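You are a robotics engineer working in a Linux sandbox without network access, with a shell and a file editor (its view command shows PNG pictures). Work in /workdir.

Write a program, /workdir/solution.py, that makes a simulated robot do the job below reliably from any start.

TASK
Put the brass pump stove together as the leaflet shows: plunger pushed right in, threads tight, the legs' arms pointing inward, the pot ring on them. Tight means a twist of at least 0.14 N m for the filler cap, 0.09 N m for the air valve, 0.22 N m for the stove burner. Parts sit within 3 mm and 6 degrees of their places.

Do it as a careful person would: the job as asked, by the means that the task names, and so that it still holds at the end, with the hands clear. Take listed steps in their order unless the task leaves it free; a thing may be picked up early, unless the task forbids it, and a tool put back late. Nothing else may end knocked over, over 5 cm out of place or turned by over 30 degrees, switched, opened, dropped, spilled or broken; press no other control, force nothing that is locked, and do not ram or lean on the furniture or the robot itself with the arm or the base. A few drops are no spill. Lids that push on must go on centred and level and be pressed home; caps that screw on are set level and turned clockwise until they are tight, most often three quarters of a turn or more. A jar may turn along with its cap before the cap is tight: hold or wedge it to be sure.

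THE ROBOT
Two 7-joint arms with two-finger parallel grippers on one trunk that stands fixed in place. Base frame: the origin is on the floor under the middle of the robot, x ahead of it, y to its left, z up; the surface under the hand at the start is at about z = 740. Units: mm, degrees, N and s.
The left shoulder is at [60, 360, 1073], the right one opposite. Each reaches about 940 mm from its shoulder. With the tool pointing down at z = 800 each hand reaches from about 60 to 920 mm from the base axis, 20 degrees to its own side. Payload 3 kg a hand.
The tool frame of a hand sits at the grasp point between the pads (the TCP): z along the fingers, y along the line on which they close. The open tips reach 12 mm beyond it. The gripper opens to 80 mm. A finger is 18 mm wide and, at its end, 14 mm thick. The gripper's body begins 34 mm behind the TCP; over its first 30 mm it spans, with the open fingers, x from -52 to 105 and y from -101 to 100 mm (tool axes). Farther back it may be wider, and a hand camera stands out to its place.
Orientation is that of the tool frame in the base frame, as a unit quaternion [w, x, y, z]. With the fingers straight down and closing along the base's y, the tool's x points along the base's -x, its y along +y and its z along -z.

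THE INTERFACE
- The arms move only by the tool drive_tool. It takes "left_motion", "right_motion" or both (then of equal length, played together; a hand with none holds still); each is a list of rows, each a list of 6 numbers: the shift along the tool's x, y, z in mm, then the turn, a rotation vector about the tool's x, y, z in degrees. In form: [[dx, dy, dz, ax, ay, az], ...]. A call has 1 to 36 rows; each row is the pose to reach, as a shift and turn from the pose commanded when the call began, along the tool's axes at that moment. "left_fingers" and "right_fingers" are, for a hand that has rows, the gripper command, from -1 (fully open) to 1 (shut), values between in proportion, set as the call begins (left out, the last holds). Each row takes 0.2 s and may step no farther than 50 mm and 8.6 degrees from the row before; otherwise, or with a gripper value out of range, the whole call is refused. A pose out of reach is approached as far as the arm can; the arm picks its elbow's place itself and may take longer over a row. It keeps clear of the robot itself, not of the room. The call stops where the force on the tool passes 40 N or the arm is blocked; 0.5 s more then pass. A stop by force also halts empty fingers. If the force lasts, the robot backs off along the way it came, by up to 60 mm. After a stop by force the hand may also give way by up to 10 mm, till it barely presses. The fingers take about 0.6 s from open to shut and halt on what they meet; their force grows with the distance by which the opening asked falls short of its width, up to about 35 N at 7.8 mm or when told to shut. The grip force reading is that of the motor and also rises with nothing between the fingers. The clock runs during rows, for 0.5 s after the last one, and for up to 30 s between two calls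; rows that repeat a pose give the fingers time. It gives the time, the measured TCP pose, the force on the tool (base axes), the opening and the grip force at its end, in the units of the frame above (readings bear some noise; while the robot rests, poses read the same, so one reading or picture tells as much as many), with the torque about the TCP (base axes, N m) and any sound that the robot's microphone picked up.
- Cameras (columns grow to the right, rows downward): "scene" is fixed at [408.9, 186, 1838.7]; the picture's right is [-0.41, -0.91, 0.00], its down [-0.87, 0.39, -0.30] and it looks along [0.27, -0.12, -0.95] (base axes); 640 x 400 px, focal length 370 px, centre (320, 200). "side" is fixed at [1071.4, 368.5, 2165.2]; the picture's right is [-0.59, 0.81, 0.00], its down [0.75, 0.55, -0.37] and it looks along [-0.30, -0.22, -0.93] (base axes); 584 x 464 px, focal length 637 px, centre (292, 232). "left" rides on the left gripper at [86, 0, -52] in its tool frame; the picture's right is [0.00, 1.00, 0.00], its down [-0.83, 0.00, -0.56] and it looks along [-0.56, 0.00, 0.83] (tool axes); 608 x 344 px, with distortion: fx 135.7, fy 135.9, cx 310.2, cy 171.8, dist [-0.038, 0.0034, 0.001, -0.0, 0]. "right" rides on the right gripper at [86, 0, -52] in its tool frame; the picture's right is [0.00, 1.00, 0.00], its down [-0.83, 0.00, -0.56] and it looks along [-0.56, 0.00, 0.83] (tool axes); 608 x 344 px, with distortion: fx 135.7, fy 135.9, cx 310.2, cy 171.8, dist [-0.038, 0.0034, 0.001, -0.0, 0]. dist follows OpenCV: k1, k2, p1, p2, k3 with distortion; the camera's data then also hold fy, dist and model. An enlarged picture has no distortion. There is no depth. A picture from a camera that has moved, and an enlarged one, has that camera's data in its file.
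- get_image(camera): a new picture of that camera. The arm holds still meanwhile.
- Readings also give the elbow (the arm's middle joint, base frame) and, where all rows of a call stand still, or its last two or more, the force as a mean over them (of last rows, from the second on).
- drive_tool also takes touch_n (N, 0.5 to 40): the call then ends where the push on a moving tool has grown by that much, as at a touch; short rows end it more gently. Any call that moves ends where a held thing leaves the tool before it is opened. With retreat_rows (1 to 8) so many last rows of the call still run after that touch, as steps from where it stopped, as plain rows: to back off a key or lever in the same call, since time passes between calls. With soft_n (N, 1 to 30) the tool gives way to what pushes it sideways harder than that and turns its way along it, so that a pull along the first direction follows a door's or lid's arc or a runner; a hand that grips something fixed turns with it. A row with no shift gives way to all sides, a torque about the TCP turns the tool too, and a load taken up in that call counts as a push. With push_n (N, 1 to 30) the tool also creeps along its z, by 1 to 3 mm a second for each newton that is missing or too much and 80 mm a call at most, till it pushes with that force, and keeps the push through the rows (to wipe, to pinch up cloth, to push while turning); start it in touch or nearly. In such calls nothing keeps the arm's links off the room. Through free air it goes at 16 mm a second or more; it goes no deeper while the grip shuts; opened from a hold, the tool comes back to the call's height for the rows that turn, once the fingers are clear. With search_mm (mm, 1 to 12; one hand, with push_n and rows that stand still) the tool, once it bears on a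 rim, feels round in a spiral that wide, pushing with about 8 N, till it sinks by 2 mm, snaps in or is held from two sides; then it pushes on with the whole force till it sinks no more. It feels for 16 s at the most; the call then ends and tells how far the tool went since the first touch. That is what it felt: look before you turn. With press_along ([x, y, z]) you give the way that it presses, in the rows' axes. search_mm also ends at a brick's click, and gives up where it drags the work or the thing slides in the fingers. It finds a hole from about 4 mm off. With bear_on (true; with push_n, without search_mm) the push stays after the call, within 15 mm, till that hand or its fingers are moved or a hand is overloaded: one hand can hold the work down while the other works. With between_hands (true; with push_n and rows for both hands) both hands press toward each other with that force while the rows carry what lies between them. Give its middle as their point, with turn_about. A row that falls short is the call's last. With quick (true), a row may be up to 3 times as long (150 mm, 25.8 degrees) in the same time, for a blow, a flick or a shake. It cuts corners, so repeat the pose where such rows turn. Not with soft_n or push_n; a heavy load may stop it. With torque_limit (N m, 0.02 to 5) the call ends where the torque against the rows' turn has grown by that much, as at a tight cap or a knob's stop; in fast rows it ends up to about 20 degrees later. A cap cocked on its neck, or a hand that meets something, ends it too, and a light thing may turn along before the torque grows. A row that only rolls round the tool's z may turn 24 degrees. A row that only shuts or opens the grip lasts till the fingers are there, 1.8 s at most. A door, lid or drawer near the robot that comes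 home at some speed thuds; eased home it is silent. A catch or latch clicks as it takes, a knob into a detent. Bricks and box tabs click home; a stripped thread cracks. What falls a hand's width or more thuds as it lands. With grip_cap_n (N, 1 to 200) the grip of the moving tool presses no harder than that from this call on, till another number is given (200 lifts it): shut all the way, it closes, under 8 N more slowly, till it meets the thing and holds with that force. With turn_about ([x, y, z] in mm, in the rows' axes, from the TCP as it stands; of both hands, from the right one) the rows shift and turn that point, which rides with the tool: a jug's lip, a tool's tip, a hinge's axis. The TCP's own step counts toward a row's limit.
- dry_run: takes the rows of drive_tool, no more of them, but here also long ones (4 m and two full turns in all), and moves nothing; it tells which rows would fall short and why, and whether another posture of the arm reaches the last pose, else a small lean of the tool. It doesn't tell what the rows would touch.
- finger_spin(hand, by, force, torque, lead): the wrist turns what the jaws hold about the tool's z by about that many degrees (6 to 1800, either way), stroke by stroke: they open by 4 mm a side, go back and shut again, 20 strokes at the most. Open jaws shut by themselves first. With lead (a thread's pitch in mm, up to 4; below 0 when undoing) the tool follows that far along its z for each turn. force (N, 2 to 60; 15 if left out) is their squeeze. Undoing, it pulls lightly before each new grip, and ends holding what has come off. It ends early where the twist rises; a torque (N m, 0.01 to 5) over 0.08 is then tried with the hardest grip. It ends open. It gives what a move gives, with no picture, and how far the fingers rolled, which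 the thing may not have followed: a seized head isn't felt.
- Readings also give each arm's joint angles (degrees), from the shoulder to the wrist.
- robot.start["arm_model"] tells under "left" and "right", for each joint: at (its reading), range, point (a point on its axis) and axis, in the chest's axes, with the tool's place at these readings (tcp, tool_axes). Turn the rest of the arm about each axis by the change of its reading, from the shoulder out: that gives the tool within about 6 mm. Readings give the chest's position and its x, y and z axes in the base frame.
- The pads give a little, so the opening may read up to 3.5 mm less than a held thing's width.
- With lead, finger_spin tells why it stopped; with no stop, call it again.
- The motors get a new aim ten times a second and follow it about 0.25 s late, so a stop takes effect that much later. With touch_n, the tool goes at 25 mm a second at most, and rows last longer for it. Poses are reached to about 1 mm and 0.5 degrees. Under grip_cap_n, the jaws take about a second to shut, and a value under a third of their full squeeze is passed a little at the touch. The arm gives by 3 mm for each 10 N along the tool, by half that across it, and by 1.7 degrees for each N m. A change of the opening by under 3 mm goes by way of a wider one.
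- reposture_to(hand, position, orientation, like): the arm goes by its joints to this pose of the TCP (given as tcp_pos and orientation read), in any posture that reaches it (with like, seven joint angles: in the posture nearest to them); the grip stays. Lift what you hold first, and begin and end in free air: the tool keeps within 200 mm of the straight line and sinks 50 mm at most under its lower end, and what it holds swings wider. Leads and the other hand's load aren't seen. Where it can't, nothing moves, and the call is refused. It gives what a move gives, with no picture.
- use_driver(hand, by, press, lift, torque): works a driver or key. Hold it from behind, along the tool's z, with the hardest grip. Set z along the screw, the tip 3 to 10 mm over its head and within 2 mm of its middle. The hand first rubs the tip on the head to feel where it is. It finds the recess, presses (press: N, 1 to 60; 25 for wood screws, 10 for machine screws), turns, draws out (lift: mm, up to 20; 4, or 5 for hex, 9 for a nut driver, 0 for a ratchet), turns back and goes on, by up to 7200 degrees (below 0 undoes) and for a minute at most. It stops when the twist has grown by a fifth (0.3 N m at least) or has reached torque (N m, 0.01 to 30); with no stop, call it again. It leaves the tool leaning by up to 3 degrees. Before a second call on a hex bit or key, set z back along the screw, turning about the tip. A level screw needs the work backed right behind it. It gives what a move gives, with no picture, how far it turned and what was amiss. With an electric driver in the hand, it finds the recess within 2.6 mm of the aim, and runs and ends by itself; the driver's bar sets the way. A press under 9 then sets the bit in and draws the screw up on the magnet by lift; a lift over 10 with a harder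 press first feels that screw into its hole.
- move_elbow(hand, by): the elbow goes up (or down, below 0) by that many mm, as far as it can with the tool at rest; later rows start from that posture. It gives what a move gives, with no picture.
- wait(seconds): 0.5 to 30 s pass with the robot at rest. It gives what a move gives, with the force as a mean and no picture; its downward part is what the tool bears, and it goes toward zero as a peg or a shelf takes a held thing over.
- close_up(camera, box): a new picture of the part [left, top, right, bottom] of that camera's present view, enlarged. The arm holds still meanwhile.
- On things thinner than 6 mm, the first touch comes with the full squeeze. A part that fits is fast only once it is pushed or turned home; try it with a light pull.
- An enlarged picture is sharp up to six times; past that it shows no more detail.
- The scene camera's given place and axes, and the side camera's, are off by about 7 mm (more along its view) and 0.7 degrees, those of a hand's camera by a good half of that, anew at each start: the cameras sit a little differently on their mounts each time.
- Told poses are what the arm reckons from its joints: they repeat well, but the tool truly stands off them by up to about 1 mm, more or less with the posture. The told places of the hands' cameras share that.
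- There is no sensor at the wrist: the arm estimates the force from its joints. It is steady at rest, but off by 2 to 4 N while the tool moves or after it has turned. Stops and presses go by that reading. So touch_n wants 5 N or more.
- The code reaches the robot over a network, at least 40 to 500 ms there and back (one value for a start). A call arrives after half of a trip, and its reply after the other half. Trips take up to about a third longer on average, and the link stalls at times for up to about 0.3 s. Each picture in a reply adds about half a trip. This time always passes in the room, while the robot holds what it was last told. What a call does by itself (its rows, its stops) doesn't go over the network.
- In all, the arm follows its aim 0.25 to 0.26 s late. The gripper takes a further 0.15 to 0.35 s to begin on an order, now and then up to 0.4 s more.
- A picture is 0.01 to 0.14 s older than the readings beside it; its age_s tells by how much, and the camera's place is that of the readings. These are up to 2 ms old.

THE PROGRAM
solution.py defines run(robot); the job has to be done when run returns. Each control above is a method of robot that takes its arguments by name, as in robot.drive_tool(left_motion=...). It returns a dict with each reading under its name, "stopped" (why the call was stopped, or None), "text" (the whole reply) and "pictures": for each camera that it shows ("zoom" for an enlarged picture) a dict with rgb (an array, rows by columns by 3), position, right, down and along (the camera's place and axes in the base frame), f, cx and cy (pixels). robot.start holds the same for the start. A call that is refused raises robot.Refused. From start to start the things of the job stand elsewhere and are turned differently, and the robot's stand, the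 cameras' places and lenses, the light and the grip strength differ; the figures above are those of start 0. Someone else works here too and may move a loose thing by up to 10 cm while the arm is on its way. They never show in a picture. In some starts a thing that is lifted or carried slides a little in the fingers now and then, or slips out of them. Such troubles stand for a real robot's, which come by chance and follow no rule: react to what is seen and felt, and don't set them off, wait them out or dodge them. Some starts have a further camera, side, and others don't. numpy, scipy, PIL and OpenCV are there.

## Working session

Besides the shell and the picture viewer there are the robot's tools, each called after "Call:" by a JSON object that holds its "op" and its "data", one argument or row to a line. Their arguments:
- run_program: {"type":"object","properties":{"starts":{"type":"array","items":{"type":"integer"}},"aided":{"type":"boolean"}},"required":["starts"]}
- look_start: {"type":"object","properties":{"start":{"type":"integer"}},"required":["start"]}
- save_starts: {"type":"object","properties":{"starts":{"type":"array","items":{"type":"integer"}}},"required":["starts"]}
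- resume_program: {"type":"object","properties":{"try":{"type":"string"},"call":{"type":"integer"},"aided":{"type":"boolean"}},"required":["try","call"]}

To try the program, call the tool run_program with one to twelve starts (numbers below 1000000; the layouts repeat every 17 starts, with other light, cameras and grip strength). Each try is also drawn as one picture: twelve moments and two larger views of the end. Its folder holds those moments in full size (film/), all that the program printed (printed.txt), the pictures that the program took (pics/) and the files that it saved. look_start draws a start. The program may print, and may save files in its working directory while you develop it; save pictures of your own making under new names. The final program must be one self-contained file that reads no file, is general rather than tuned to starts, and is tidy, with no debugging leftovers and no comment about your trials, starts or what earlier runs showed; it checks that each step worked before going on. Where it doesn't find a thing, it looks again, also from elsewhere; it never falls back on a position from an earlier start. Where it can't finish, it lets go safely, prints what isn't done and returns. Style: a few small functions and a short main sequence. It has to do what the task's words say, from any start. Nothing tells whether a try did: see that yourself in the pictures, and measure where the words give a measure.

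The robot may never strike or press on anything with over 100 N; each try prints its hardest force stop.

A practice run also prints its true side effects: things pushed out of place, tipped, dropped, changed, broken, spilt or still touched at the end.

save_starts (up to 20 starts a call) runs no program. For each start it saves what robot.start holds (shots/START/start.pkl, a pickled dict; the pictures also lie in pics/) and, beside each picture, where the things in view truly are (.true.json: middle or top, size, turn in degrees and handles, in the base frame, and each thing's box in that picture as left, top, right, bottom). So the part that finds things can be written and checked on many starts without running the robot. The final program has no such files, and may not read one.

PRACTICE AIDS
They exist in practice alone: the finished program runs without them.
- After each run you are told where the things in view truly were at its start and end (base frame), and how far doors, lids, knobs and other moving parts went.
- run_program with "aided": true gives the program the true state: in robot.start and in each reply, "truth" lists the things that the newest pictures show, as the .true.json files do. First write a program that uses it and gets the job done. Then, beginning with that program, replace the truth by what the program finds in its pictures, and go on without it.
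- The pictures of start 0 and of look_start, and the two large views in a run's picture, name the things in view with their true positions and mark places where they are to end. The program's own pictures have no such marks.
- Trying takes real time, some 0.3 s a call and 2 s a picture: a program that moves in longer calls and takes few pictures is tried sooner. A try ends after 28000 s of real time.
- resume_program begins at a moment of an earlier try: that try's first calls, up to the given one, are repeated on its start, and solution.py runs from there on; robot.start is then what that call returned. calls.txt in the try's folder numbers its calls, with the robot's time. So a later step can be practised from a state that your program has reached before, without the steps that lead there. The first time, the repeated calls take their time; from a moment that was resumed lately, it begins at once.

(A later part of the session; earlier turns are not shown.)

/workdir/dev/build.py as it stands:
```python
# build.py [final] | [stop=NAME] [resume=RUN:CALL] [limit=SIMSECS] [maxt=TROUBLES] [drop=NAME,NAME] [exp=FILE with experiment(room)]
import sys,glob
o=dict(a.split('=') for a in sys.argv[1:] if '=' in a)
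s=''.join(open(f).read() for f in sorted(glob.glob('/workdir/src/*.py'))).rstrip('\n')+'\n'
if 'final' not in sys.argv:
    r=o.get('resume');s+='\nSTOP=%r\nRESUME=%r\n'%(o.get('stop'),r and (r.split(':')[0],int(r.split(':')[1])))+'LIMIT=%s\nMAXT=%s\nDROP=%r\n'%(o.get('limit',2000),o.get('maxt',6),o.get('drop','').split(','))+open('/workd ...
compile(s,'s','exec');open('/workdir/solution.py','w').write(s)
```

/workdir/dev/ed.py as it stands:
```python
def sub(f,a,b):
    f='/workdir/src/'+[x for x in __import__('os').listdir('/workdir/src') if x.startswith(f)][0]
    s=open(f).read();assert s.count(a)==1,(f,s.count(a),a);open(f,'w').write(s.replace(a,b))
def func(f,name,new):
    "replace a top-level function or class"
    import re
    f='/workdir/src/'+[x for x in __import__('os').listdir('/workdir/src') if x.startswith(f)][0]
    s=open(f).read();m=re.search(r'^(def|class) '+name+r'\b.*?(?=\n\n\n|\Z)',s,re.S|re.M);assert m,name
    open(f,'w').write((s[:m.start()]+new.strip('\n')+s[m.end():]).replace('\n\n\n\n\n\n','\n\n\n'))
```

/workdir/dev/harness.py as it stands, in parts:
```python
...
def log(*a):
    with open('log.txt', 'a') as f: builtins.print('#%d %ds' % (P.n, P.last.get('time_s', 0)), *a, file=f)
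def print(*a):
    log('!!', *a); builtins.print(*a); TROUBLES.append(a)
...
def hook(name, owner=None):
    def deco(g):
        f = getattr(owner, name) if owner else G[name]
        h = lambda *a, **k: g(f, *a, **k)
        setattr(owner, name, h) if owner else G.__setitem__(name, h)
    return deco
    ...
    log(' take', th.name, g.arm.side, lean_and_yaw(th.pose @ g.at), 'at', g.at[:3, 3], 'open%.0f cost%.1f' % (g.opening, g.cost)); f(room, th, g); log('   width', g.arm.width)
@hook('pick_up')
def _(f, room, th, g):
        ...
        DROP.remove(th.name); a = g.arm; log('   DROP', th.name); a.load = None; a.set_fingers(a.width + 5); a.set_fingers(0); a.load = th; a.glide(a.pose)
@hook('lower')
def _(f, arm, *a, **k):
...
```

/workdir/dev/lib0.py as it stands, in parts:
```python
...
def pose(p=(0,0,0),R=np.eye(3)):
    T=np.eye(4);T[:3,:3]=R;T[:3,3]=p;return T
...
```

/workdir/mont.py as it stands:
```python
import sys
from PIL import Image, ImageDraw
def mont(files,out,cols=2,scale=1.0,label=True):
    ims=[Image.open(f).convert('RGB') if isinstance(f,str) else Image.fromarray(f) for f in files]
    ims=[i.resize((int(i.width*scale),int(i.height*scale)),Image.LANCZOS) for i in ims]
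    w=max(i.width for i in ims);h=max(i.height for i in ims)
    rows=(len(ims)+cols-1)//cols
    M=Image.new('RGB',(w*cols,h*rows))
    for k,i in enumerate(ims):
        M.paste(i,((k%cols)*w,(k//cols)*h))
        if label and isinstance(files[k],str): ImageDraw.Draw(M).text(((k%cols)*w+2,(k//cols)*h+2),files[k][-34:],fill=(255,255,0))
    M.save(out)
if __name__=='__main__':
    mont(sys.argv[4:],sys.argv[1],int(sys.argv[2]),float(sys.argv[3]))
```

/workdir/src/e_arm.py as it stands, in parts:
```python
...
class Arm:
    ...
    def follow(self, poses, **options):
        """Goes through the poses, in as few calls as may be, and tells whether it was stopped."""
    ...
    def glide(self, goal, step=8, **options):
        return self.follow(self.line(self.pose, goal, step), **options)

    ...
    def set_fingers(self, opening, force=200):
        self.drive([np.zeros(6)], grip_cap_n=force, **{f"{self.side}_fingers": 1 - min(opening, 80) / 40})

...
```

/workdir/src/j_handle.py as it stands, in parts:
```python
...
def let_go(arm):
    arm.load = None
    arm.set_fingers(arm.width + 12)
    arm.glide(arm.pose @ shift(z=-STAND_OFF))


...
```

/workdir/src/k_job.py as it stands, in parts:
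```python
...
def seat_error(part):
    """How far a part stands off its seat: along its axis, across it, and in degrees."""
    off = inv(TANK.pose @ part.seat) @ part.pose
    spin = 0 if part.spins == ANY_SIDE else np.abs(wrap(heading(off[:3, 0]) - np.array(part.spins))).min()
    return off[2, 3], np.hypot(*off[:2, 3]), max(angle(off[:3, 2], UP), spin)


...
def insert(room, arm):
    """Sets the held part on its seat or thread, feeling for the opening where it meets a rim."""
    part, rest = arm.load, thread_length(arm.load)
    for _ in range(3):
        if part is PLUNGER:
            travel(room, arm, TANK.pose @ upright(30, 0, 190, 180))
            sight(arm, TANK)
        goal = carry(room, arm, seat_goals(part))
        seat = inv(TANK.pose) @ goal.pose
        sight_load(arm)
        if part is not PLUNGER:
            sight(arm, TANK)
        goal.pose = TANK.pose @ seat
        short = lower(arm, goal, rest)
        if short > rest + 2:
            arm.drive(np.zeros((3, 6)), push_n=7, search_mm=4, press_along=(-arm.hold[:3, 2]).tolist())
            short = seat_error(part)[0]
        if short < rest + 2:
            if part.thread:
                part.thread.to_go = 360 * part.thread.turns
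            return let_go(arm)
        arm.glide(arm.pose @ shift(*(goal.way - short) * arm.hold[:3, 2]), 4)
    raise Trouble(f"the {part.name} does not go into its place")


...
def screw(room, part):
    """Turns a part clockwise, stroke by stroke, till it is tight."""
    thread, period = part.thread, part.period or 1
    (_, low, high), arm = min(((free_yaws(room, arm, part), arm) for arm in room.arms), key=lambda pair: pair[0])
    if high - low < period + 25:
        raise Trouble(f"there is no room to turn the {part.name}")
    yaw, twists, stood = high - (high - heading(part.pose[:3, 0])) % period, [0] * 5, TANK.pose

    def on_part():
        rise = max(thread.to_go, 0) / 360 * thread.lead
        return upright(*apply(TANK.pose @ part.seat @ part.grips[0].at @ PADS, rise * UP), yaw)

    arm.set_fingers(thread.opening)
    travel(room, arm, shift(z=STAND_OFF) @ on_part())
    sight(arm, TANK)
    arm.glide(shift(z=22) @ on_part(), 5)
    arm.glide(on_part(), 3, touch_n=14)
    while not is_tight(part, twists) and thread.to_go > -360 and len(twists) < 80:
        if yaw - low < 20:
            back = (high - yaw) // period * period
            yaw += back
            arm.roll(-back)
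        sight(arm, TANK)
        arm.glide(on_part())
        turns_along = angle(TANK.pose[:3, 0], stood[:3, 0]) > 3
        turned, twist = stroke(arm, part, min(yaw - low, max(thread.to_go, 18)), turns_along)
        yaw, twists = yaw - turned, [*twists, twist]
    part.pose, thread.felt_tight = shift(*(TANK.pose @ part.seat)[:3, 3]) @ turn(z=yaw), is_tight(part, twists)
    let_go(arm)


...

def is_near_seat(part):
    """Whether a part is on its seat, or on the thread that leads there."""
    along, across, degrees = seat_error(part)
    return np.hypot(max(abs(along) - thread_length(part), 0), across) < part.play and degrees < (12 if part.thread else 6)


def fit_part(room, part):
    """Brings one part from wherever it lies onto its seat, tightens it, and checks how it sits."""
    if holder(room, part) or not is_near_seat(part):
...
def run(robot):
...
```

Call:
{"op": "run_program", "data": {
  "starts": [28,30,31,32],
  "aided": true
}}

```text
start 28: the program ran to its end; ended at 1142 s after 643 calls; force stops 0; side effects: none; picture: runs/035_start28/film.png
truly, at the start (base frame, mm): brass stove tank middle [705.0, -2.0, 798.0], turned -3.0 degrees; pump plunger middle [651.0, -256.0, 773.0], turned -180.0 degrees; spirit dish middle [585.0, 286.0, 746.0], turned -112.0 degrees; flame ring middle [801.0, -150.0, 761.0], turned 100.0 degrees; flame spreader middle [928.0, -228.0, 748.0], turned -72.0 degrees; stove leg middle [824.0, -230.0, 838.0], turned 0.0 degrees; stove leg middle [824.0, -290.0, 838.0], turned 0.0 degrees; stove leg middle [824.0, -350.0, 838.0], turned 0.0 degrees; pot ring middle [865.0, 207.0, 756.0], turned -86.0 degrees; filler cap middle [591.0, 434.0, 751.0], turned -84.0 degrees; air valve middle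 [873.0, 65.0, 754.0], turned 14.0 degrees; stove burner middle [775.0, -402.0, 774.0], turned -162.0 degrees; grate board middle [777.0, 331.0, 752.0], turned -88.0 degrees; burner board middle [745.0, -250.0, 761.0], turned -90.0 degrees
truly, at the end (base frame, mm): brass stove tank middle [653.0, -23.0, 798.0], turned -62.0 degrees; pump plunger middle [688.0, -92.0, 775.0], turned -153.0 degrees; spirit dish middle [650.0, -19.0, 846.0], turned -130.0 degrees; flame ring middle [649.0, -19.0, 898.0], turned 174.0 degrees; flame spreader middle [650.0, -19.0, 911.0], turned -136.0 degrees; stove leg middle [715.0, -21.0, 850.0], turned -2.0 degrees; stove leg middle [620.0, 40.0, 850.0], turned 118.0 degrees; stove leg middle [615.0, -74.0, 850.0], turned -123.0 degrees; pot ring middle [650.0, -19.0, 935.0], turned -62.0 degrees; filler cap middle [594.0, -16.0, 830.0], turned -102.0 degrees; air valve middle [594.0, -16.0, 847.0], turned 117.0 degrees; stove burner middle [650.0, -18.0, 877.0], turned -98.0 degrees; burner board middle [744.0, -251.0, 761.0], turned -91.0 degrees; grate board middle [777.0, 331.0, 752.0], turned -88.0 degrees
Trouble: the flame spreader has slipped out of the fingers.

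start 30: the program ran to its end; ended at 842 s after 492 calls; force stops 0; side effects: none; picture: runs/035_start30/film.png
truly, at the start (base frame, mm): brass stove tank middle [806.0, 6.0, 798.0], turned -147.0 degrees; pump plunger middle [651.0, -306.0, 773.0], turned -180.0 degrees; spirit dish middle [702.0, 459.0, 746.0], turned 62.0 degrees; flame ring middle [730.0, -300.0, 761.0], turned -90.0 degrees; flame spreader middle [771.0, -453.0, 748.0], turned -163.0 degrees; stove leg middle [824.0, -280.0, 838.0], turned 0.0 degrees; stove leg middle [824.0, -340.0, 838.0], turned 0.0 degrees; stove leg middle [824.0, -400.0, 838.0], turned 0.0 degrees; pot ring middle [810.0, 280.0, 768.0], turned -90.0 degrees; filler cap middle [590.0, 301.0, 751.0], turned -175.0 degrees; air valve middle [574.0, 232.0, 754.0], turned -136.0 degrees; stove burner middle [689.0, -42.0, 760.0], turned 141.0 degrees; grate board middle [765.0, 280.0, 752.0], turned -90.0 degrees; burner board middle [745.0, -300.0, 761.0], turned -90.0 degrees
truly, at the end (base frame, mm): brass stove tank middle [682.0, -48.0, 798.0], turned -116.0 degrees; pump plunger middle [648.0, -118.0, 775.0], turned 154.0 degrees; spirit dish middle [685.0, -43.0, 846.0], turned -10.0 degrees; flame ring middle [684.0, -43.0, 898.0], turned -56.0 degrees; flame spreader middle [685.0, -44.0, 911.0], turned -115.0 degrees; stove leg middle [721.0, -97.0, 850.0], turned -56.0 degrees; stove leg middle [713.0, 15.0, 850.0], turned 64.0 degrees; stove leg middle [620.0, -48.0, 850.0], turned -176.0 degrees; pot ring middle [684.0, -43.0, 935.0], turned -56.0 degrees; filler cap middle [653.0, 3.0, 830.0], turned 145.0 degrees; air valve middle [653.0, 3.0, 847.0], turned 154.0 degrees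; stove burner middle [685.0, -43.0, 877.0], turned 152.0 degrees; burner board middle [745.0, -300.0, 761.0], turned -90.0 degrees; grate board middle [765.0, 280.0, 752.0], turned -90.0 degrees

start 31: the program ran to its end; ended at 1116 s after 531 calls; force stops 0; side effects: none; picture: runs/035_start31/film.png
truly, at the start (base frame, mm): brass stove tank middle [766.0, 48.0, 798.0], turned 138.0 degrees; pump plunger middle [653.0, -274.0, 773.0], turned -178.0 degrees; spirit dish middle [780.0, 456.0, 758.0], turned -92.0 degrees; flame ring middle [773.0, -152.0, 761.0], turned -73.0 degrees; flame spreader middle [563.0, -313.0, 748.0], turned -77.0 degrees; stove leg middle [826.0, -244.0, 838.0], turned 1.0 degrees; stove leg middle [827.0, -304.0, 838.0], turned 1.0 degrees; stove leg middle [829.0, -364.0, 838.0], turned 1.0 degrees; pot ring middle [815.0, 334.0, 768.0], turned -94.0 degrees; filler cap middle [621.0, 328.0, 757.0], turned 159.0 degrees; air valve middle [590.0, 441.0, 754.0], turned -77.0 degrees; stove burner middle [938.0, -219.0, 774.0], turned -134.0 degrees; grate board middle [771.0, 337.0, 752.0], turned -94.0 degrees; burner board middle [747.0, -266.0, 761.0], turned -89.0 degrees
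truly, at the end (base frame, mm): brass stove tank middle [708.0, 11.0, 798.0], turned -91.0 degrees; pump plunger middle [707.0, -67.0, 775.0], turned 179.0 degrees; spirit dish middle [708.0, 16.0, 846.0], turned -92.0 degrees; flame ring middle [708.0, 17.0, 898.0], turned -9.0 degrees; flame spreader middle [708.0, 16.0, 911.0], turned -44.0 degrees; stove leg middle [765.0, -16.0, 850.0], turned -31.0 degrees; stove leg middle [709.0, 81.0, 850.0], turned 89.0 degrees; stove leg middle [651.0, -16.0, 850.0], turned -150.0 degrees; pot ring middle [708.0, 16.0, 935.0], turned -31.0 degrees; filler cap middle [660.0, 45.0, 830.0], turned -144.0 degrees; air valve middle [660.0, 45.0, 847.0], turned -47.0 degrees; stove burner middle [708.0, 16.0, 877.0], turned -67.0 degrees; burner board middle [747.0, -267.0, 761.0], turned -89.0 degrees; grate board middle [771.0, 337.0, 752.0], turned -94.0 degrees

start 32: the program ran to its end; ended at 1013 s after 566 calls; force stops 0; side effects: none; picture: runs/035_start32/film.png
truly, at the start (base frame, mm): brass stove tank middle [816.0, 99.0, 798.0], turned -180.0 degrees; pump plunger middle [651.0, -205.0, 773.0], turned -180.0 degrees; spirit dish middle [601.0, 275.0, 746.0], turned 73.0 degrees; flame ring middle [730.0, -200.0, 761.0], turned -90.0 degrees; flame spreader middle [868.0, -60.0, 748.0], turned 152.0 degrees; stove leg middle [824.0, -180.0, 838.0], turned 0.0 degrees; stove leg middle [824.0, -240.0, 838.0], turned 0.0 degrees; stove leg middle [824.0, -300.0, 838.0], turned 0.0 degrees; pot ring middle [827.0, 407.0, 768.0], turned -88.0 degrees; filler cap middle [643.0, 176.0, 751.0], turned 41.0 degrees; air valve middle [604.0, 527.0, 754.0], turned 24.0 degrees; stove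 burner middle [582.0, -37.0, 774.0], turned 2.0 degrees; burner board middle [745.0, -200.0, 761.0], turned -90.0 degrees
truly, at the end (base frame, mm): brass stove tank middle [672.0, 27.0, 798.0], turned -110.0 degrees; pump plunger middle [645.0, -47.0, 775.0], turned 160.0 degrees; spirit dish middle [674.0, 31.0, 846.0], turned 53.0 degrees; flame ring middle [673.0, 32.0, 898.0], turned -64.0 degrees; flame spreader middle [674.0, 31.0, 911.0], turned 72.0 degrees; stove leg middle [716.0, -17.0, 850.0], turned -50.0 degrees; stove leg middle [696.0, 93.0, 850.0], turned 70.0 degrees; stove leg middle [610.0, 21.0, 850.0], turned -170.0 degrees; pot ring middle [674.0, 31.0, 935.0], turned -50.0 degrees; filler cap middle [638.0, 75.0, 830.0], turned 77.0 degrees; air valve middle [638.0, 75.0, 847.0], turned -20.0 degrees; stove burner middle [674.0, 32.0, 877.0], turned -34.0 degrees; grate board middle [782.0, 405.0, 752.0], turned -88.0 degrees; burner board middle [746.0, -201.0, 761.0], turned -91.0 degrees
Trouble: the filler cap is not where it was thought to be.
```

```bash
cd /workdir && python dev/lg.py '035*'
```

```text
== 035_start28
#137 214s PLACE_TANK TANK; take tank L^0; take tank R^0
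#164 277s CAP; take cap L^0; low3.9; seat[3.8 0.6 0.2]; t14; t-12; t9; t-19; t-3; t-2; t10; T12; T5; T13; T12; T2; T44; T24; T28; seat[-0.5 0.2 0.2]
#272 419s VALVE; take tank R^0; take valve L^30; low5.7
  #301 stop stopped in row 3 (left hand): it sank and bears again, or is held from two
  #301 search ['the left tool went since the first touch: [0.6, 1.0, -3.1]']; seat[2.3 0.8 0.3]; t11
  #318 sight tank sh 0.59/0.59 d [-0.4 -0.6 0] [0 0 0.2] ERR[-0.8 -2. 0] tilt 0/0 yaw-0.1; t-10; t-10; t7; t-2
  #342 sight tank sh 0.57/0.57 d [-0.5 -1.3 0] [0 0 -0.5] ERR[-0.5 -2. 0] tilt 0/0 yaw0.4; t18
  #348 sight tank sh 0.61/0.61 d [-0.2 0 0] [0 0 0] ERR[-0.7 -2. 0] tilt 0/0 yaw-0.6; t12; T68
  #362 check_seat valve sh 0.29/0.63 d [0.3 0.1 -0.7] [0.1 -0.2 19.] ERR[-0.9 -0.7 -0.7] tilt 0/0 yaw1.3; seat[-0.7 0.3 0.3]
#362 579s PLUNGER; take plunger R^0; low0.1; seat[0.4 0.9 0.8]
#382 623s DISH; take dish L^0; low0.5; seat[0.5 0.7 0.5]
#399 657s BURNER; take burner R^12; low5.6; seat[5.4 0.9 0.2]; t5; t-3; t4; t2; t3; t-7; T38; T62; T22; T25; seat[0.7 0.3 0.1]
#480 794s RING; take ring R^0
  #488 sight_load ring sh 0.08/0.61 d [-0.9 1. -7.1] [0.4 -1. 0] ERR[0.7 0.2 -0.1] tilt 1/0; low-0.3; seat[-1.5 1.1 1.7]
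#496 826s SPREADER; take burner board R^0; take spreader R^36
  #517 stop stopped in row 19 (right hand): the held thing left the tool; the commanded; SOUND heard: thud
  #517 !! Trouble: the spreader has slipped out of the fingers.; take spreader R^12; take spreader L^90; low1.1; seat[-0.2 0.3 0.1]; take burner board R^0
#571 1002s LEG 1; take leg 1 R^8
  #579 sight_load leg 1 sh 0.56/0.57 d [0 0.8 -0.4] [0.2 0.5 0.2] ERR[-1.9 -0.2 0.9] tilt 1/0 yaw-0.1; low-0.4; seat[-0.3 1.1 0.8]
#587 1031s LEG 2; take leg 2 R^8; low0.1
  #603 check_seat leg 2 sh 0.64/0.67 d [-0.6 -0.3 0] [0.4 0.4 0] ERR[-1.7 1.9 0.4] tilt 0/2 yaw0.3; seat[0.1 1.1 0.4]
#603 1066s LEG 3; take leg 3 R^3
  #607 sight leg 3 sh 0.65/0.65 d [-1.7 0.2 0] [0 0 0.2] ERR[-2.1 0 -0.7] tilt 3/2 yaw0.1; low0.7; seat[0.9 1.1 0.1]
#620 1099s POT RING; take pot ring L^7
  #624 sight pot ring sh 0.33/0.42 d [-2.7 0.3 0] [0 0 0] ERR[-3. -0.5 0.1] tilt 7/7 yaw-0.5
  #629 sight_load pot ring sh 0.39/0.46 d [2.2 -1.3 -0.6] [-0.1 0 -1.5] ERR[0.2 -0.6 -1.] tilt 0/0 yaw0.0; low0.9; seat[0.1 0.7 0.4]
#643 1142s END CPU189 REAL1054
== 035_start30
#89 126s PLACE_TANK TANK; take burner L^42; low0.4; take tank L^0
#120 208s CAP; take cap L^0; low4.3; seat[4.3 0.3 0.4]; t1; t-9; t3; t-3; t-7; t-4; t26; T20; T39; T18; seat[-0.1 0.1 0.4]
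#204 325s VALVE; take valve L^0; low3.0; seat[3.2 0.2 0.4]; t-1; t4; t-4; t5; t2; t28; T52
  #271 check_seat valve sh 0.28/0.67 d [0 0 0.5] [0 -0.3 18.6] ERR[0.2 1.4 0.6] tilt 0/0 yaw0.2; seat[0.5 0.1 0.3]
#271 429s PLUNGER; take plunger R^0
  #282 sight_load plunger sh 0.58/0.58 d [0.1 -0.1 0] [0.1 0 0.5] ERR[-0.1 2.5 -0.2] tilt 90/90; low65.2
  #286 stop stopped in row 3 (right hand): it sank and bears again, or is held from two
  #286 search ['the right tool went since the first touch: [28.8, 60.2, 0.7]']; seat[-0.4 0.4 0.3]
#291 471s DISH; take dish L^0; low0.1; seat[-0.5 0.6 0.3]
#308 505s BURNER; take burner L^0; low5.1; seat[5.2 0.4 0.3]; t-4; t-3; t-4; t0; t1; t-4; T36; T66; T56; seat[0.5 0.1 0.1]
#384 625s RING; take ring R^0; low0.8; seat[1. 1. 0.3]
#401 658s SPREADER; take spreader R^18
  #404 sight spreader sh 0.65/0.65 d [2. 1.6 0] [0 0 0.4] ERR[0.8 1.6 0.5] tilt 0/0
  #409 sight_load spreader sh 0.52/0.53 d [0.9 0 0] [0.3 0.1 0] ERR[-0.3 2.8 0] tilt 0/0; low0.1; seat[0 1.3 0.2]
#417 695s LEG 1; take leg 1 R^2; low0.7; seat[0.8 4.4 1.7]
#434 727s LEG 2; take leg 2 R^8; low0.5
  #451 check_seat leg 2 sh 0.56/0.46 d [1.4 -0.8 0.6] [-1.2 -2.3 0.5] ERR[3.4 0.8 1.8] tilt 2/2 yaw-0.4; seat[1.2 5.3 2.4]
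#451 759s LEG 3; take leg 3 R^7; low0.7
  #468 check_seat leg 3 sh 0.35/0.35 d [0 0.6 0.9] [0.6 0.1 0.2] ERR[-1. 0.9 2.] tilt 0/2 yaw-0.2; seat[1.6 1. 0.4]
#468 796s POT RING; take pot ring L^0
  #478 sight_load pot ring sh 0.37/0.55 d [2.3 -1.7 -0.1] [0.2 0.1 -1.8] ERR[1.2 -0.2 -0.3] tilt 0/0 yaw-0.2; low1.1; seat[0.4 0.3 0.1]
#492 841s END CPU117 REAL753
== 035_start31
#89 155s PLACE_TANK TANK; take tank L^0; take tank R^0
#116 234s CAP; take cap L^4; low4.5
  #132 check_seat cap sh 0.63/0.69 d [0 0.2 -3.2] [-0.4 0 -0.2] ERR[0.2 0.1 -3.3] tilt 1/0; seat[1.2 0.1 0.6]; t3; t-2; t-2; t5; t-1; t-8; t6; T17; T30; T16; seat[-0.3 0.2 0.1]
#199 375s VALVE; take valve L^0; low3.1; seat[2.6 0.2 0.6]; t-1; t-1; t7; t1; t-2; t3; t46; T56
  #272 check_seat valve sh 0.25/0.71 d [0.3 0.2 0] [-0.2 0 21.6] ERR[-0.7 0.1 0] tilt 0/0 yaw0.8; seat[0 0.4 0.2]
#272 506s PLUNGER; take plunger R^0; low-0.1; seat[0.3 1. 0.2]
#291 555s DISH; take dish L^0; low0.1; seat[-0.3 0.7 0.1]
#308 593s BURNER; take burner board R^0; take burner R^36; low4.9; seat[4.8 0.3 0.6]; t7; t-3; t-11; t-13; t-1; t3; T34; T33; T39; seat[0.3 0.2 0.2]; take burner board R^0
#411 821s RING; take ring R^0; low0.4; seat[-0.1 0.6 0.1]
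#427 856s SPREADER; take spreader R^6; take spreader L^90; low-0.4; seat[-0.9 0.6 0.3]
#453 934s LEG 1; take leg 1 R^8; low-0.6; seat[-0.4 0.7 0.2]
#470 970s LEG 2; take leg 2 R^8; low-0.1
  #486 check_seat leg 2 sh 0.71/0.54 d [1.5 0 0] [0.4 -1.6 0.2] ERR[1.1 2.3 0.2] tilt 2/2 yaw0.4; seat[-0.1 4.5 1.6]
#486 1011s LEG 3; take leg 3 R^8; low33.7
  #500 stop stopped in row 3 (right hand): it sank and bears again, or is held from two
  #500 search ['the right tool went since the first touch: [0.9, 0.5, -33.9]']; seat[0 4.9 1.4]
#505 1056s POT RING; take pot ring L^0; low1.1; seat[0.2 0.1 0.6]
#531 1115s END CPU138 REAL956
== 035_start32
#89 124s PLACE_TANK TANK; take burner R^0; low0.6; take tank L^0
#121 222s CAP; take cap L^0
  #124 sight cap sh 0.05/0.07 d [0 0 0] [0 0 0] ERR[-52.7 -30.5 0] tilt 0/0
  #124 !! Trouble: the cap is not where it was thought to be.
  #135 inspect cap False sh 0.05/0.05/0.05 [642.3 175.5 751.] tilt0 yaw0 d0 ERR[-52.7 -30.5 0] tilt 0/0; take cap L^0; low4.8; seat[4.8 0.2 0.2]; t-3; t6; t-3; t-3; t0; t2; t27; T81; T40; T42; seat[0.2 0.1 0.1]
#237 376s PLACE_TANK TANK
#237 376s VALVE; take valve L^0; low3.7; seat[3.7 0.3 1.1]; t-4; t-1; t2; t-5; t2; t9; T47
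  #304 check_seat valve sh 0.34/0.73 d [0.1 0.1 0.3] [0 -0.4 18.2] ERR[-0.4 -0.4 0.3] tilt 0/0 yaw0.9; seat[0.3 0.3 0.4]
#304 484s PLACE_TANK TANK
#304 484s PLUNGER; take plunger R^0; low6.3
  #320 search ['the right tool went since the first touch: [2.2, 7.9, 1.5]']
  #324 sight tank sh 0.22/0.58 d [3.8 8. 0] [0 0 -0.3] ERR[0.3 0.3 0] tilt 0/0 yaw-0.1
  #325 check_seat plunger sh 0.13/0.53 d [-3.2 -8.9 -0.4] [0.5 0.6 0.6] ERR[-0.1 0.2 1.] tilt 90/90; seat[0.7 0.9 0.4]
#325 545s PLACE_TANK TANK; take tank L^0
  #329 sight tank sh 0.63/0.63 d [-0.7 -2.4 0] [0 0 -0.1] ERR[-0.5 -2.1 0] tilt 0/0 yaw-0.2
#339 576s DISH; take dish L^0; low0.8; seat[0.5 0.7 0.1]
#355 607s BURNER; take burner R^0; low5.4; seat[5.7 0.7 0.4]; t7; t-5; t-10; t-7; t-2; t5; T33; T67; T58; seat[0.7 0.2 0.2]
#432 735s RING; take ring R^0; low0.4; seat[-0.1 0.1 0.6]
#448 767s SPREADER; take burner board R^0; take spreader R^24; low-1.1; seat[-1.1 0.3 0.7]; take burner board R^0
#491 864s LEG 1; take leg 1 R^8; low0.2; seat[0.4 3.6 1.3]
#507 892s LEG 2; take leg 2 R^14; low-0.2; seat[-0.2 1.5 0.7]
#523 926s LEG 3; take leg 3 R^8; low0.5; seat[0.9 1.3 0.6]
#540 963s POT RING; take pot ring L^0; low1.2; seat[1. 0.5 0.3]
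#566 1013s END CPU147 REAL912
```

```bash
cd /workdir && rm -rf src_035 && cp -r src src_035 && python dev/build.py final && awk 'length>120' solution.py | wc -l
```

```text
12
```

Call:
{"op": "run_program", "data": {
  "starts": [23,25]
}}

```text
start 23: the program ran to its end; ended at 1052 s after 506 calls; force stops 0; side effects: none; picture: runs/036_start23/film.png
truly, at the start (base frame, mm): brass stove tank middle [815.0, 8.0, 798.0], turned -138.0 degrees; pump plunger middle [651.0, -327.0, 773.0], turned 178.0 degrees; spirit dish middle [673.0, 205.0, 758.0], turned -90.0 degrees; flame ring middle [731.0, -324.0, 761.0], turned -92.0 degrees; flame spreader middle [698.0, -428.0, 760.0], turned 115.0 degrees; stove leg middle [825.0, -307.0, 838.0], turned -2.0 degrees; stove leg middle [824.0, -367.0, 838.0], turned -2.0 degrees; stove leg middle [822.0, -427.0, 838.0], turned -2.0 degrees; pot ring middle [810.0, 280.0, 768.0], turned -90.0 degrees; filler cap middle [646.0, 119.0, 751.0], turned -104.0 degrees; air valve middle [600.0, 223.0, 754.0], turned -157.0 degrees; stove burner middle [586.0, -20.0, 774.0], turned 0.0 degrees; burner board middle [746.0, -325.0, 761.0], turned -92.0 degrees; grate board middle [765.0, 280.0, 752.0], turned -90.0 degrees
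truly, at the end (base frame, mm): brass stove tank middle [690.0, -35.0, 798.0], turned -88.0 degrees; pump plunger middle [693.0, -114.0, 775.0], turned 2.0 degrees; spirit dish middle [690.0, -29.0, 846.0], turned -88.0 degrees; flame ring middle [690.0, -29.0, 898.0], turned -60.0 degrees; flame spreader middle [690.0, -29.0, 911.0], turned 147.0 degrees; stove leg middle [747.0, -59.0, 850.0], turned -28.0 degrees; stove leg middle [687.0, 36.0, 850.0], turned 92.0 degrees; stove leg middle [635.0, -64.0, 850.0], turned -148.0 degrees; pot ring middle [690.0, -31.0, 935.0], turned -89.0 degrees; filler cap middle [640.0, -3.0, 830.0], turned -43.0 degrees; air valve middle [640.0, -3.0, 847.0], turned 167.0 degrees; stove burner middle [690.0, -29.0, 877.0], turned -30.0 degrees; burner board middle [746.0, -325.0, 761.0], turned -92.0 degrees; grate board middle [765.0, 279.0, 752.0], turned -90.0 degrees
Trouble: the spirit dish has slipped out of the fingers.

start 25: the program ran to its end; ended at 652 s after 423 calls; force stops 6, the hardest at 54 N; side effects: ps air is still touched; picture: runs/036_start25/film.png
truly, at the start (base frame, mm): brass stove tank middle [884.0, 28.0, 798.0], turned -100.0 degrees; pump plunger middle [651.0, -255.0, 773.0], turned -180.0 degrees; spirit dish middle [714.0, 517.0, 746.0], turned -44.0 degrees; flame ring middle [733.0, -203.0, 761.0], turned -105.0 degrees; flame spreader middle [585.0, -91.0, 748.0], turned -121.0 degrees; stove leg middle [824.0, -230.0, 838.0], turned 0.0 degrees; stove leg middle [824.0, -290.0, 838.0], turned 0.0 degrees; stove leg middle [824.0, -350.0, 838.0], turned 0.0 degrees; pot ring middle [792.0, 362.0, 768.0], turned -96.0 degrees; filler cap middle [653.0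, 244.0, 757.0], turned -73.0 degrees; air valve middle [650.0, 452.0, 766.0], turned 50.0 degrees; stove burner middle [728.0, 6.0, 774.0], turned -120.0 degrees; grate board middle [748.0, 367.0, 752.0], turned -96.0 degrees; burner board middle [745.0, -250.0, 761.0], turned -90.0 degrees
truly, at the end (base frame, mm): brass stove tank middle [630.0, 239.0, 838.0], turned -59.0 degrees; pump plunger middle [651.0, -255.0, 773.0], turned -180.0 degrees; spirit dish middle [714.0, 517.0, 746.0], turned -44.0 degrees; flame ring middle [733.0, -203.0, 761.0], turned -105.0 degrees; flame spreader middle [585.0, -91.0, 748.0], turned -121.0 degrees; stove leg middle [824.0, -230.0, 838.0], turned 0.0 degrees; stove leg middle [824.0, -290.0, 838.0], turned 0.0 degrees; stove leg middle [824.0, -350.0, 838.0], turned 0.0 degrees; pot ring middle [869.0, 378.0, 768.0], turned -86.0 degrees; filler cap middle [596.0, 237.0, 896.0], turned 53.0 degrees; air valve middle [606.0, 237.0, 913.0], turned 0.0 degrees; stove burner middle [689.0, -421.0, 774.0], turned -163.0 degrees; grate board middle [824.0, 374.0, 752.0], turned -86.0 degrees; burner board middle [745.0, -250.0, 761.0], turned -90.0 degrees
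Trouble: the tank is not where it was thought to be.
Trouble: the tank is nowhere to be seen.
Trouble: the tank is nowhere to be seen.
Trouble: the left arm was stopped on its way.
Trouble: the tank is nowhere to be seen.
Trouble: the tank is nowhere to be seen.
Trouble: the left arm was stopped on its way.
Not done: the air valve is not in its place.
Not done: the pump plunger is not in its place.
Not done: the spirit dish is not in its place.
Not done: the burner is not in its place.
Not done: the flame ring is not in its place.
Not done: the flame spreader is not in its place.
Not done: the leg 1 is not in its place.
Not done: the leg 2 is not in its place.
Not done: the leg 3 is not in its place.
Not done: the pot ring is not in its place.
```

View /workdir/runs/036_start25/film.png

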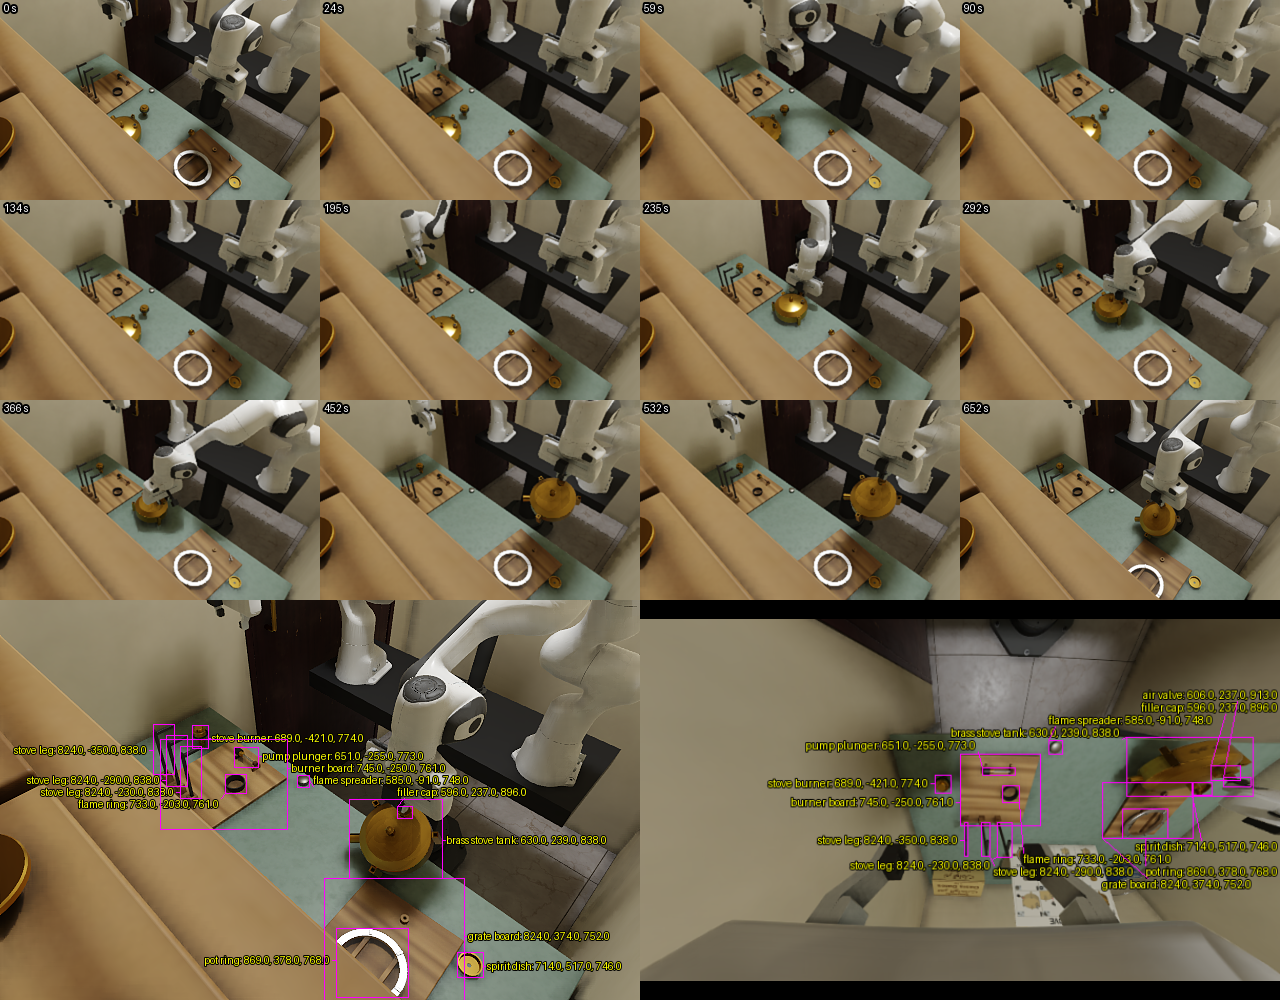

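```bash
cd /workdir && ls runs/036_start25/pics | grep png | wc -l; awk '{printf "%s:%s:%s ", $1, $2, substr($4,1,1)} $5{printf "[%s] ",$0}' runs/036_start25/calls.txt | cut -c1900-4200
```

```text
229
:342.7:d 176:344.0:d 177:346.3:d 178:346.6:c 179:347.8:d 180:349.1:d 181:351.5:d 182:352.8:d 183:355.1:d 184:355.3:c 185:356.6:d 186:357.9:d 187:360.2:d 188:361.8:d 189:362.0:c 190:363.2:d 191:364.5:d 192:366.1:d 193:367.4:d 194:369.7:d 195:369.9:c 196:371.2:d 197:372.5:d 198:374.0:d 199:375.6:d 200:375.8:c 201:377.0:d 202:378.1:d 203:379.6:d 204:380.9:d 205:382.0:d 206:383.9:d 207:385.4:d 208:385.6:c 209:386.2:c 210:388.8:d 211:391.9:d 212:392.1:c 213:395.4:d 214:396.6:d 215:398.9:d 216:403.2:d 217:403.4:c 218:403.9:c 219:406.1:d 220:408.6:d 221:410.4:d 222:425.3:d 223:426.4:d 224:428.4:d 225:428.6:c 226:429.1:c 227:433.3:d 228:435.6:d 229:438.6:d 230:439.0:c 231:441.2:d 232:441.4:c 233:444.4:d 234:444.6:c 235:444.9:c 236:445.2:c 237:445.6:c 238:448.1:d 239:448.3:c 240:448.7:c 241:449.0:c 242:449.3:c 243:452.3:d 244:452.5:c 245:452.8:c 246:453.3:c 247:453.6:c 248:457.9:d 249:458.1:c 250:458.5:c 251:458.8:c 252:459.1:c 253:465.1:d 254:465.3:c 255:465.6:c 256:465.9:c 257:466.2:c 258:468.9:d 259:469.1:c 260:469.4:c 261:469.7:c 262:470.1:c 263:472.4:d 264:472.6:c 265:472.9:c 266:473.3:c 267:473.6:c 268:478.1:d 269:478.3:c 270:478.6:c 271:479.0:c 272:479.3:c 273:483.6:d 274:485.5:d 275:486.8:d 276:489.5:d 277:489.7:c 278:491.8:d 279:492.0:c 280:495.3:d 281:495.5:c 282:495.8:c 283:496.1:c 284:496.5:c 285:498.9:d 286:499.1:c 287:499.4:c 288:499.8:c 289:500.1:c 290:503.2:d 291:503.4:c 292:503.8:c 293:504.1:c 294:504.4:c 295:508.9:d 296:509.1:c 297:509.4:c 298:509.8:c 299:510.1:c 300:515.8:d 301:516.0:c 302:516.3:c 303:516.6:c 304:517.0:c 305:519.7:d 306:519.9:c 307:520.2:c 308:520.5:c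 309:520.9:c 310:523.2:d 311:523.4:c 312:523.8:c 313:524.1:c 314:524.4:c 315:528.2:d 316:528.4:c 317:528.8:c 318:529.1:c 319:529.4:c 320:532.0:d 321:533.9:d 322:536.1:d 323:539.4:d 324:542.6:d 325:545.5:d 326:545.7:c 327:547.8:d 328:548.0:c 329:550.9:d 330:551.1:c 331:551.5:c 332:551.8:c 333:552.1:c 334:554.5:d 335:554.8:c 336:555.1:c 337:555.4:c 338:555.7:c 339:558.9:d 340:559.1:c 341:559.4:c 342:559.7:c 343:560.0:c 344:564.0:d 345:564.2:c 346:564.6:c 347:564.9:c 348:565.3:c 349:570.3:d 350:570.5:c 351:570.8:c 352:571.1:c 353:571.5:c 354:574.1:d 355:574.3:c 356:574.6:c 357:575.0:c 358:575.3:c 359:577.8:d 360:578.0:c 361:578.3:c 362:578.6:c 363:579.0:c 364:583.9:d 365:584.1:c 366:584.4:c 
```

```bash
cd /workdir && python - <<'E'
import glob,subprocess
c=[l.split() for l in open('runs/036_start25/calls.txt')]
z=[int(l[0]) for l in c if l[3]=='close_up']
P=sorted(p for p in glob.glob('runs/036_start25/pics/*zoom*.png'))
print(len(z),len(P))
sel=[p for n,p in zip(z,P) if 195<=n<=218];print([n for n in z if 195<=n<=218])
subprocess.run(['python','mont.py','v/m.png','3','0.8',*sel[:6]])
E
```

```text
225 225
[195, 200, 208, 209, 212, 217, 218]
```

View /workdir/v/m.png

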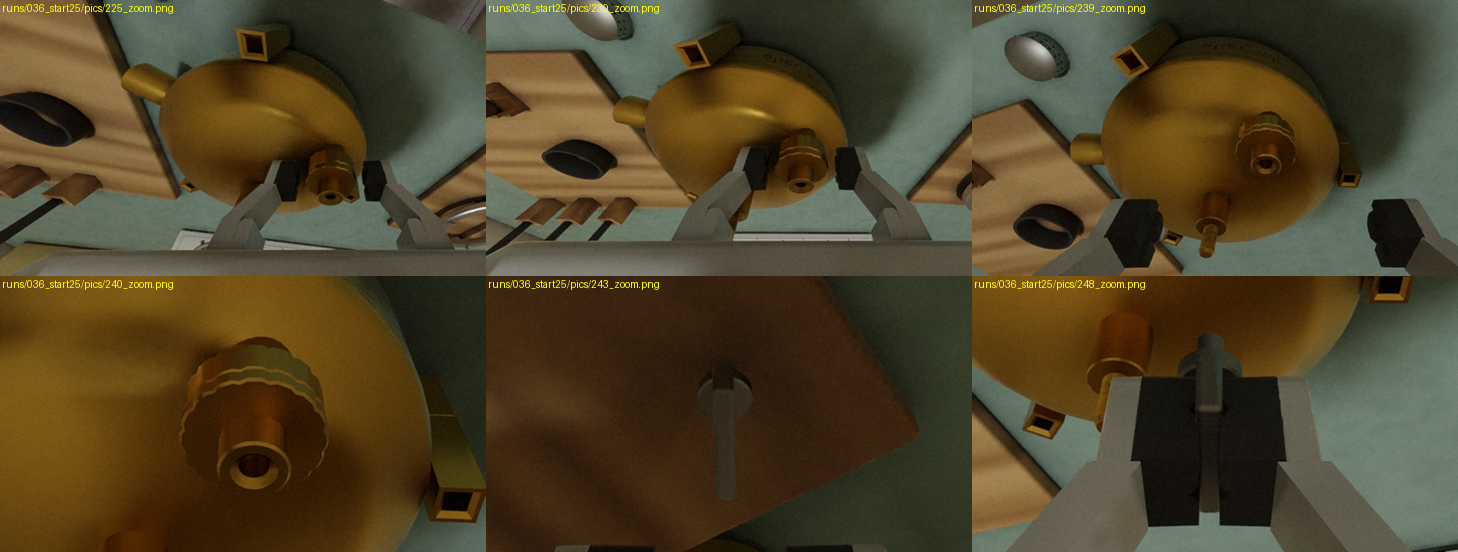

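```bash
cd /workdir && cat > solution.py <<'E'
import cv2
def run(robot):
    s=robot.start
    print(s['text'][:900])
    r=robot.close_up(camera='left',box=[250,190,370,270])
    cv2.imwrite('z.png',r['pictures']['zoom']['rgb'][...,::-1])
    for t in r['truth']:
        if t['name'] in('air valve','filler cap','brass stove tank'):print(t['name'],t['centre'],t['tilt'],t['yaw'])
E
python mont.py v/m.png 3 0.8 $(ls runs/036_start25/pics/*zoom.png | awk -F/ '$4>"248_zoom.png"' | head -3)
```

```text
(no output)
```

Call:
{"op": "resume_program", "data": {
  "try": "036_start25",
  "call": 222,
  "aided": true
}}

```text
start 25: the program ran to its end; ended at 426 s after 1 calls; force stops 0; side effects: ps air is still touched; picture: runs/037_start25/film.png
truly, at the start (base frame, mm): brass stove tank middle [884.0, 28.0, 798.0], turned -100.0 degrees; pump plunger middle [651.0, -255.0, 773.0], turned -180.0 degrees; spirit dish middle [714.0, 517.0, 746.0], turned -44.0 degrees; flame ring middle [733.0, -203.0, 761.0], turned -105.0 degrees; flame spreader middle [585.0, -91.0, 748.0], turned -121.0 degrees; stove leg middle [824.0, -230.0, 838.0], turned 0.0 degrees; stove leg middle [824.0, -290.0, 838.0], turned 0.0 degrees; stove leg middle [824.0, -350.0, 838.0], turned 0.0 degrees; pot ring middle [792.0, 362.0, 768.0], turned -96.0 degrees; filler cap middle [653.0, 244.0, 757.0], turned -73.0 degrees; air valve middle [650.0, 452.0, 766.0], turned 50.0 degrees; stove burner middle [728.0, 6.0, 774.0], turned -120.0 degrees; grate board middle [748.0, 367.0, 752.0], turned -96.0 degrees; burner board middle [745.0, -250.0, 761.0], turned -90.0 degrees
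truly, at the end (base frame, mm): brass stove tank middle [685.0, 16.0, 798.0], turned -108.0 degrees; pump plunger middle [651.0, -255.0, 773.0], turned -180.0 degrees; spirit dish middle [714.0, 517.0, 746.0], turned -44.0 degrees; flame ring middle [733.0, -203.0, 761.0], turned -105.0 degrees; flame spreader middle [585.0, -91.0, 748.0], turned -121.0 degrees; stove leg middle [824.0, -230.0, 838.0], turned 0.0 degrees; stove leg middle [824.0, -290.0, 838.0], turned 0.0 degrees; stove leg middle [824.0, -350.0, 838.0], turned 0.0 degrees; pot ring middle [792.0, 362.0, 768.0], turned -96.0 degrees; filler cap middle [649.0, 64.0, 830.0], turned -4.0 degrees; air valve middle [649.0, 64.0, 850.0], turned -21.0 degrees; stove burner middle [689.0, -421.0, 774.0], turned -163.0 degrees; grate board middle [748.0, 367.0, 752.0], turned -96.0 degrees; burner board middle [745.0, -250.0, 761.0], turned -90.0 degrees
time_s: 425.3
left_tcp_pos: [649.3, 64.5, 863.9]
left_orientation: [0.007, 0.181, 0.983, -0.007]
left_ft_force: [3.9, -3.4, 7.4]
left_mean force: [0.93, 0.02, 5.58]
left_torque: [0.21, 0.24, 0.07]
left_grip_width: 3.3
left_finger_force: 43.2
left_joint angles: [13.3, 34.6, 14.5, 102.6, -11.2, 43.3, 12.5]
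left_elbow: [294.0, 282.8, 1288.1]
right_tcp_pos: [572.4, -350.2, 1120.6]
right_orientation: [-0.002, -0.002, 1.0, -0.001]
right_ft_force: [0.3, 2.8, -0.2]
right_mean force: [-0.65, 1.4, -0.96]
right_torque: [-0.41, 0.2, -0.18]
right_grip_width: 25.7
right_finger_force: 0.1
right_joint angles: [11.4, -7.9, -9.8, 120.1, -1.5, 67.9, 2.1]
right_elbow: [99.1, -366.0, 1397.0]
left joints allow a turn about the tool's z of: [250.0, -140.0]
the left tool went since the first touch: [-3.4, 5.8, -0.2]
chest position: [-0.2, -0.2, 1073.1]
chest axes: [[1.0, 0.0, 0.0001], [0.0, 1.0, 0.0001], [-0.00
brass stove tank [685.0, 16.0, 798.0] 0 -108.0
filler cap [649.0, 64.0, 830.0] 0 -4.0
air valve [649.0, 64.0, 850.0] 1 -21.0
```

View /workdir/v/m.png

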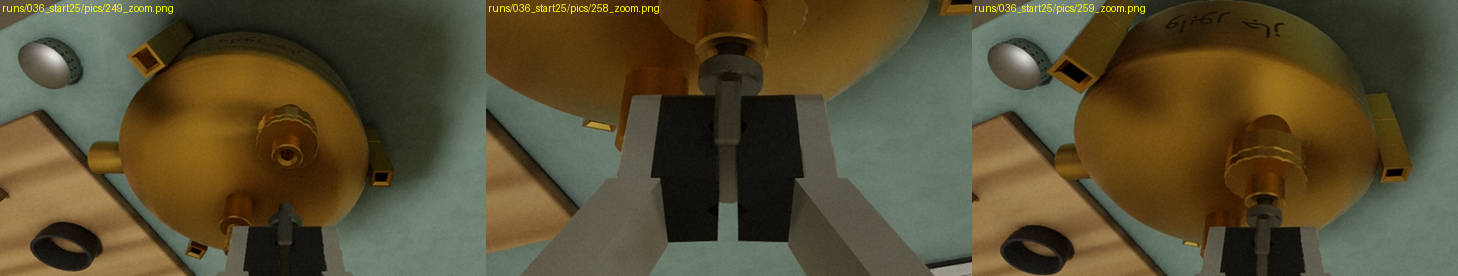

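```bash
cd /workdir && python - <<'E'
import sys; sys.path.insert(0,'dev')
from ed import *
sub('k','''        if short < rest + 2:
            if part.thread:
                part.thread.to_go = 360 * part.thread.turns
            return let_go(arm)
''','''        if part.thread:
            part.thread.to_go = 360 * part.thread.turns
        # A thread may have caught, and would lift the tank if the part were drawn back.
        if part.thread or short < 4:
            return let_go(arm)
''')
sub('k','''    yaw, twists, stood = high''','''    thread.to_go = max(thread.to_go, 0)
    yaw, twists, stood = high''')
sub('k','thread.to_go > -360 and','thread.to_go > -360 * thread.turns and')
sub('k','min(yaw - low, max(thread.to_go, 18))','min(yaw - low, max(thread.to_go, 18, -thread.to_go / 5))')
func('k','is_near_seat','''
def is_near_seat(part):
    """Whether a part is on its seat, or on the thread that leads there."""
    along, across, degrees = seat_error(part)
    if part.thread:
        return abs(along) < part.entry + 2 and across < 5 and degrees < 20
    return np.hypot(along, across) < part.play and degrees < 6
''')
s=open('dev/harness.py').read()
a=s.index("@hook('pick_up')");b=s.index("@hook('lower')")
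s=s[:a]+'''@hook('route')
def _(f, room, a, goal, step):
    R = f(room, a, goal, step); th = a.load
    if th and th.name in DROP:
        DROP.remove(th.name); k = np.random.default_rng().integers(0, max(1, min(len(R) - 3, 26)))
        a.follow(R[:k]); a.load = None; a.follow(R[k:k + 4], **{a.side + '_fingers': 1 - (a.width + 8) / 40})
        log('   DROP', th.name, k, len(R), a.pose[:3, 3]); a.set_fingers(0); a.load = th; a.glide(a.pose)
    return R
'''+s[b:]
open('dev/harness.py','w').write(s)
E
python dev/build.py "drop=filler cap,air valve,pump plunger,spirit dish,burner,flame ring,flame spreader,leg 1,leg 3,pot ring" maxt=20 limit=3500
```

```text
(no output)
```

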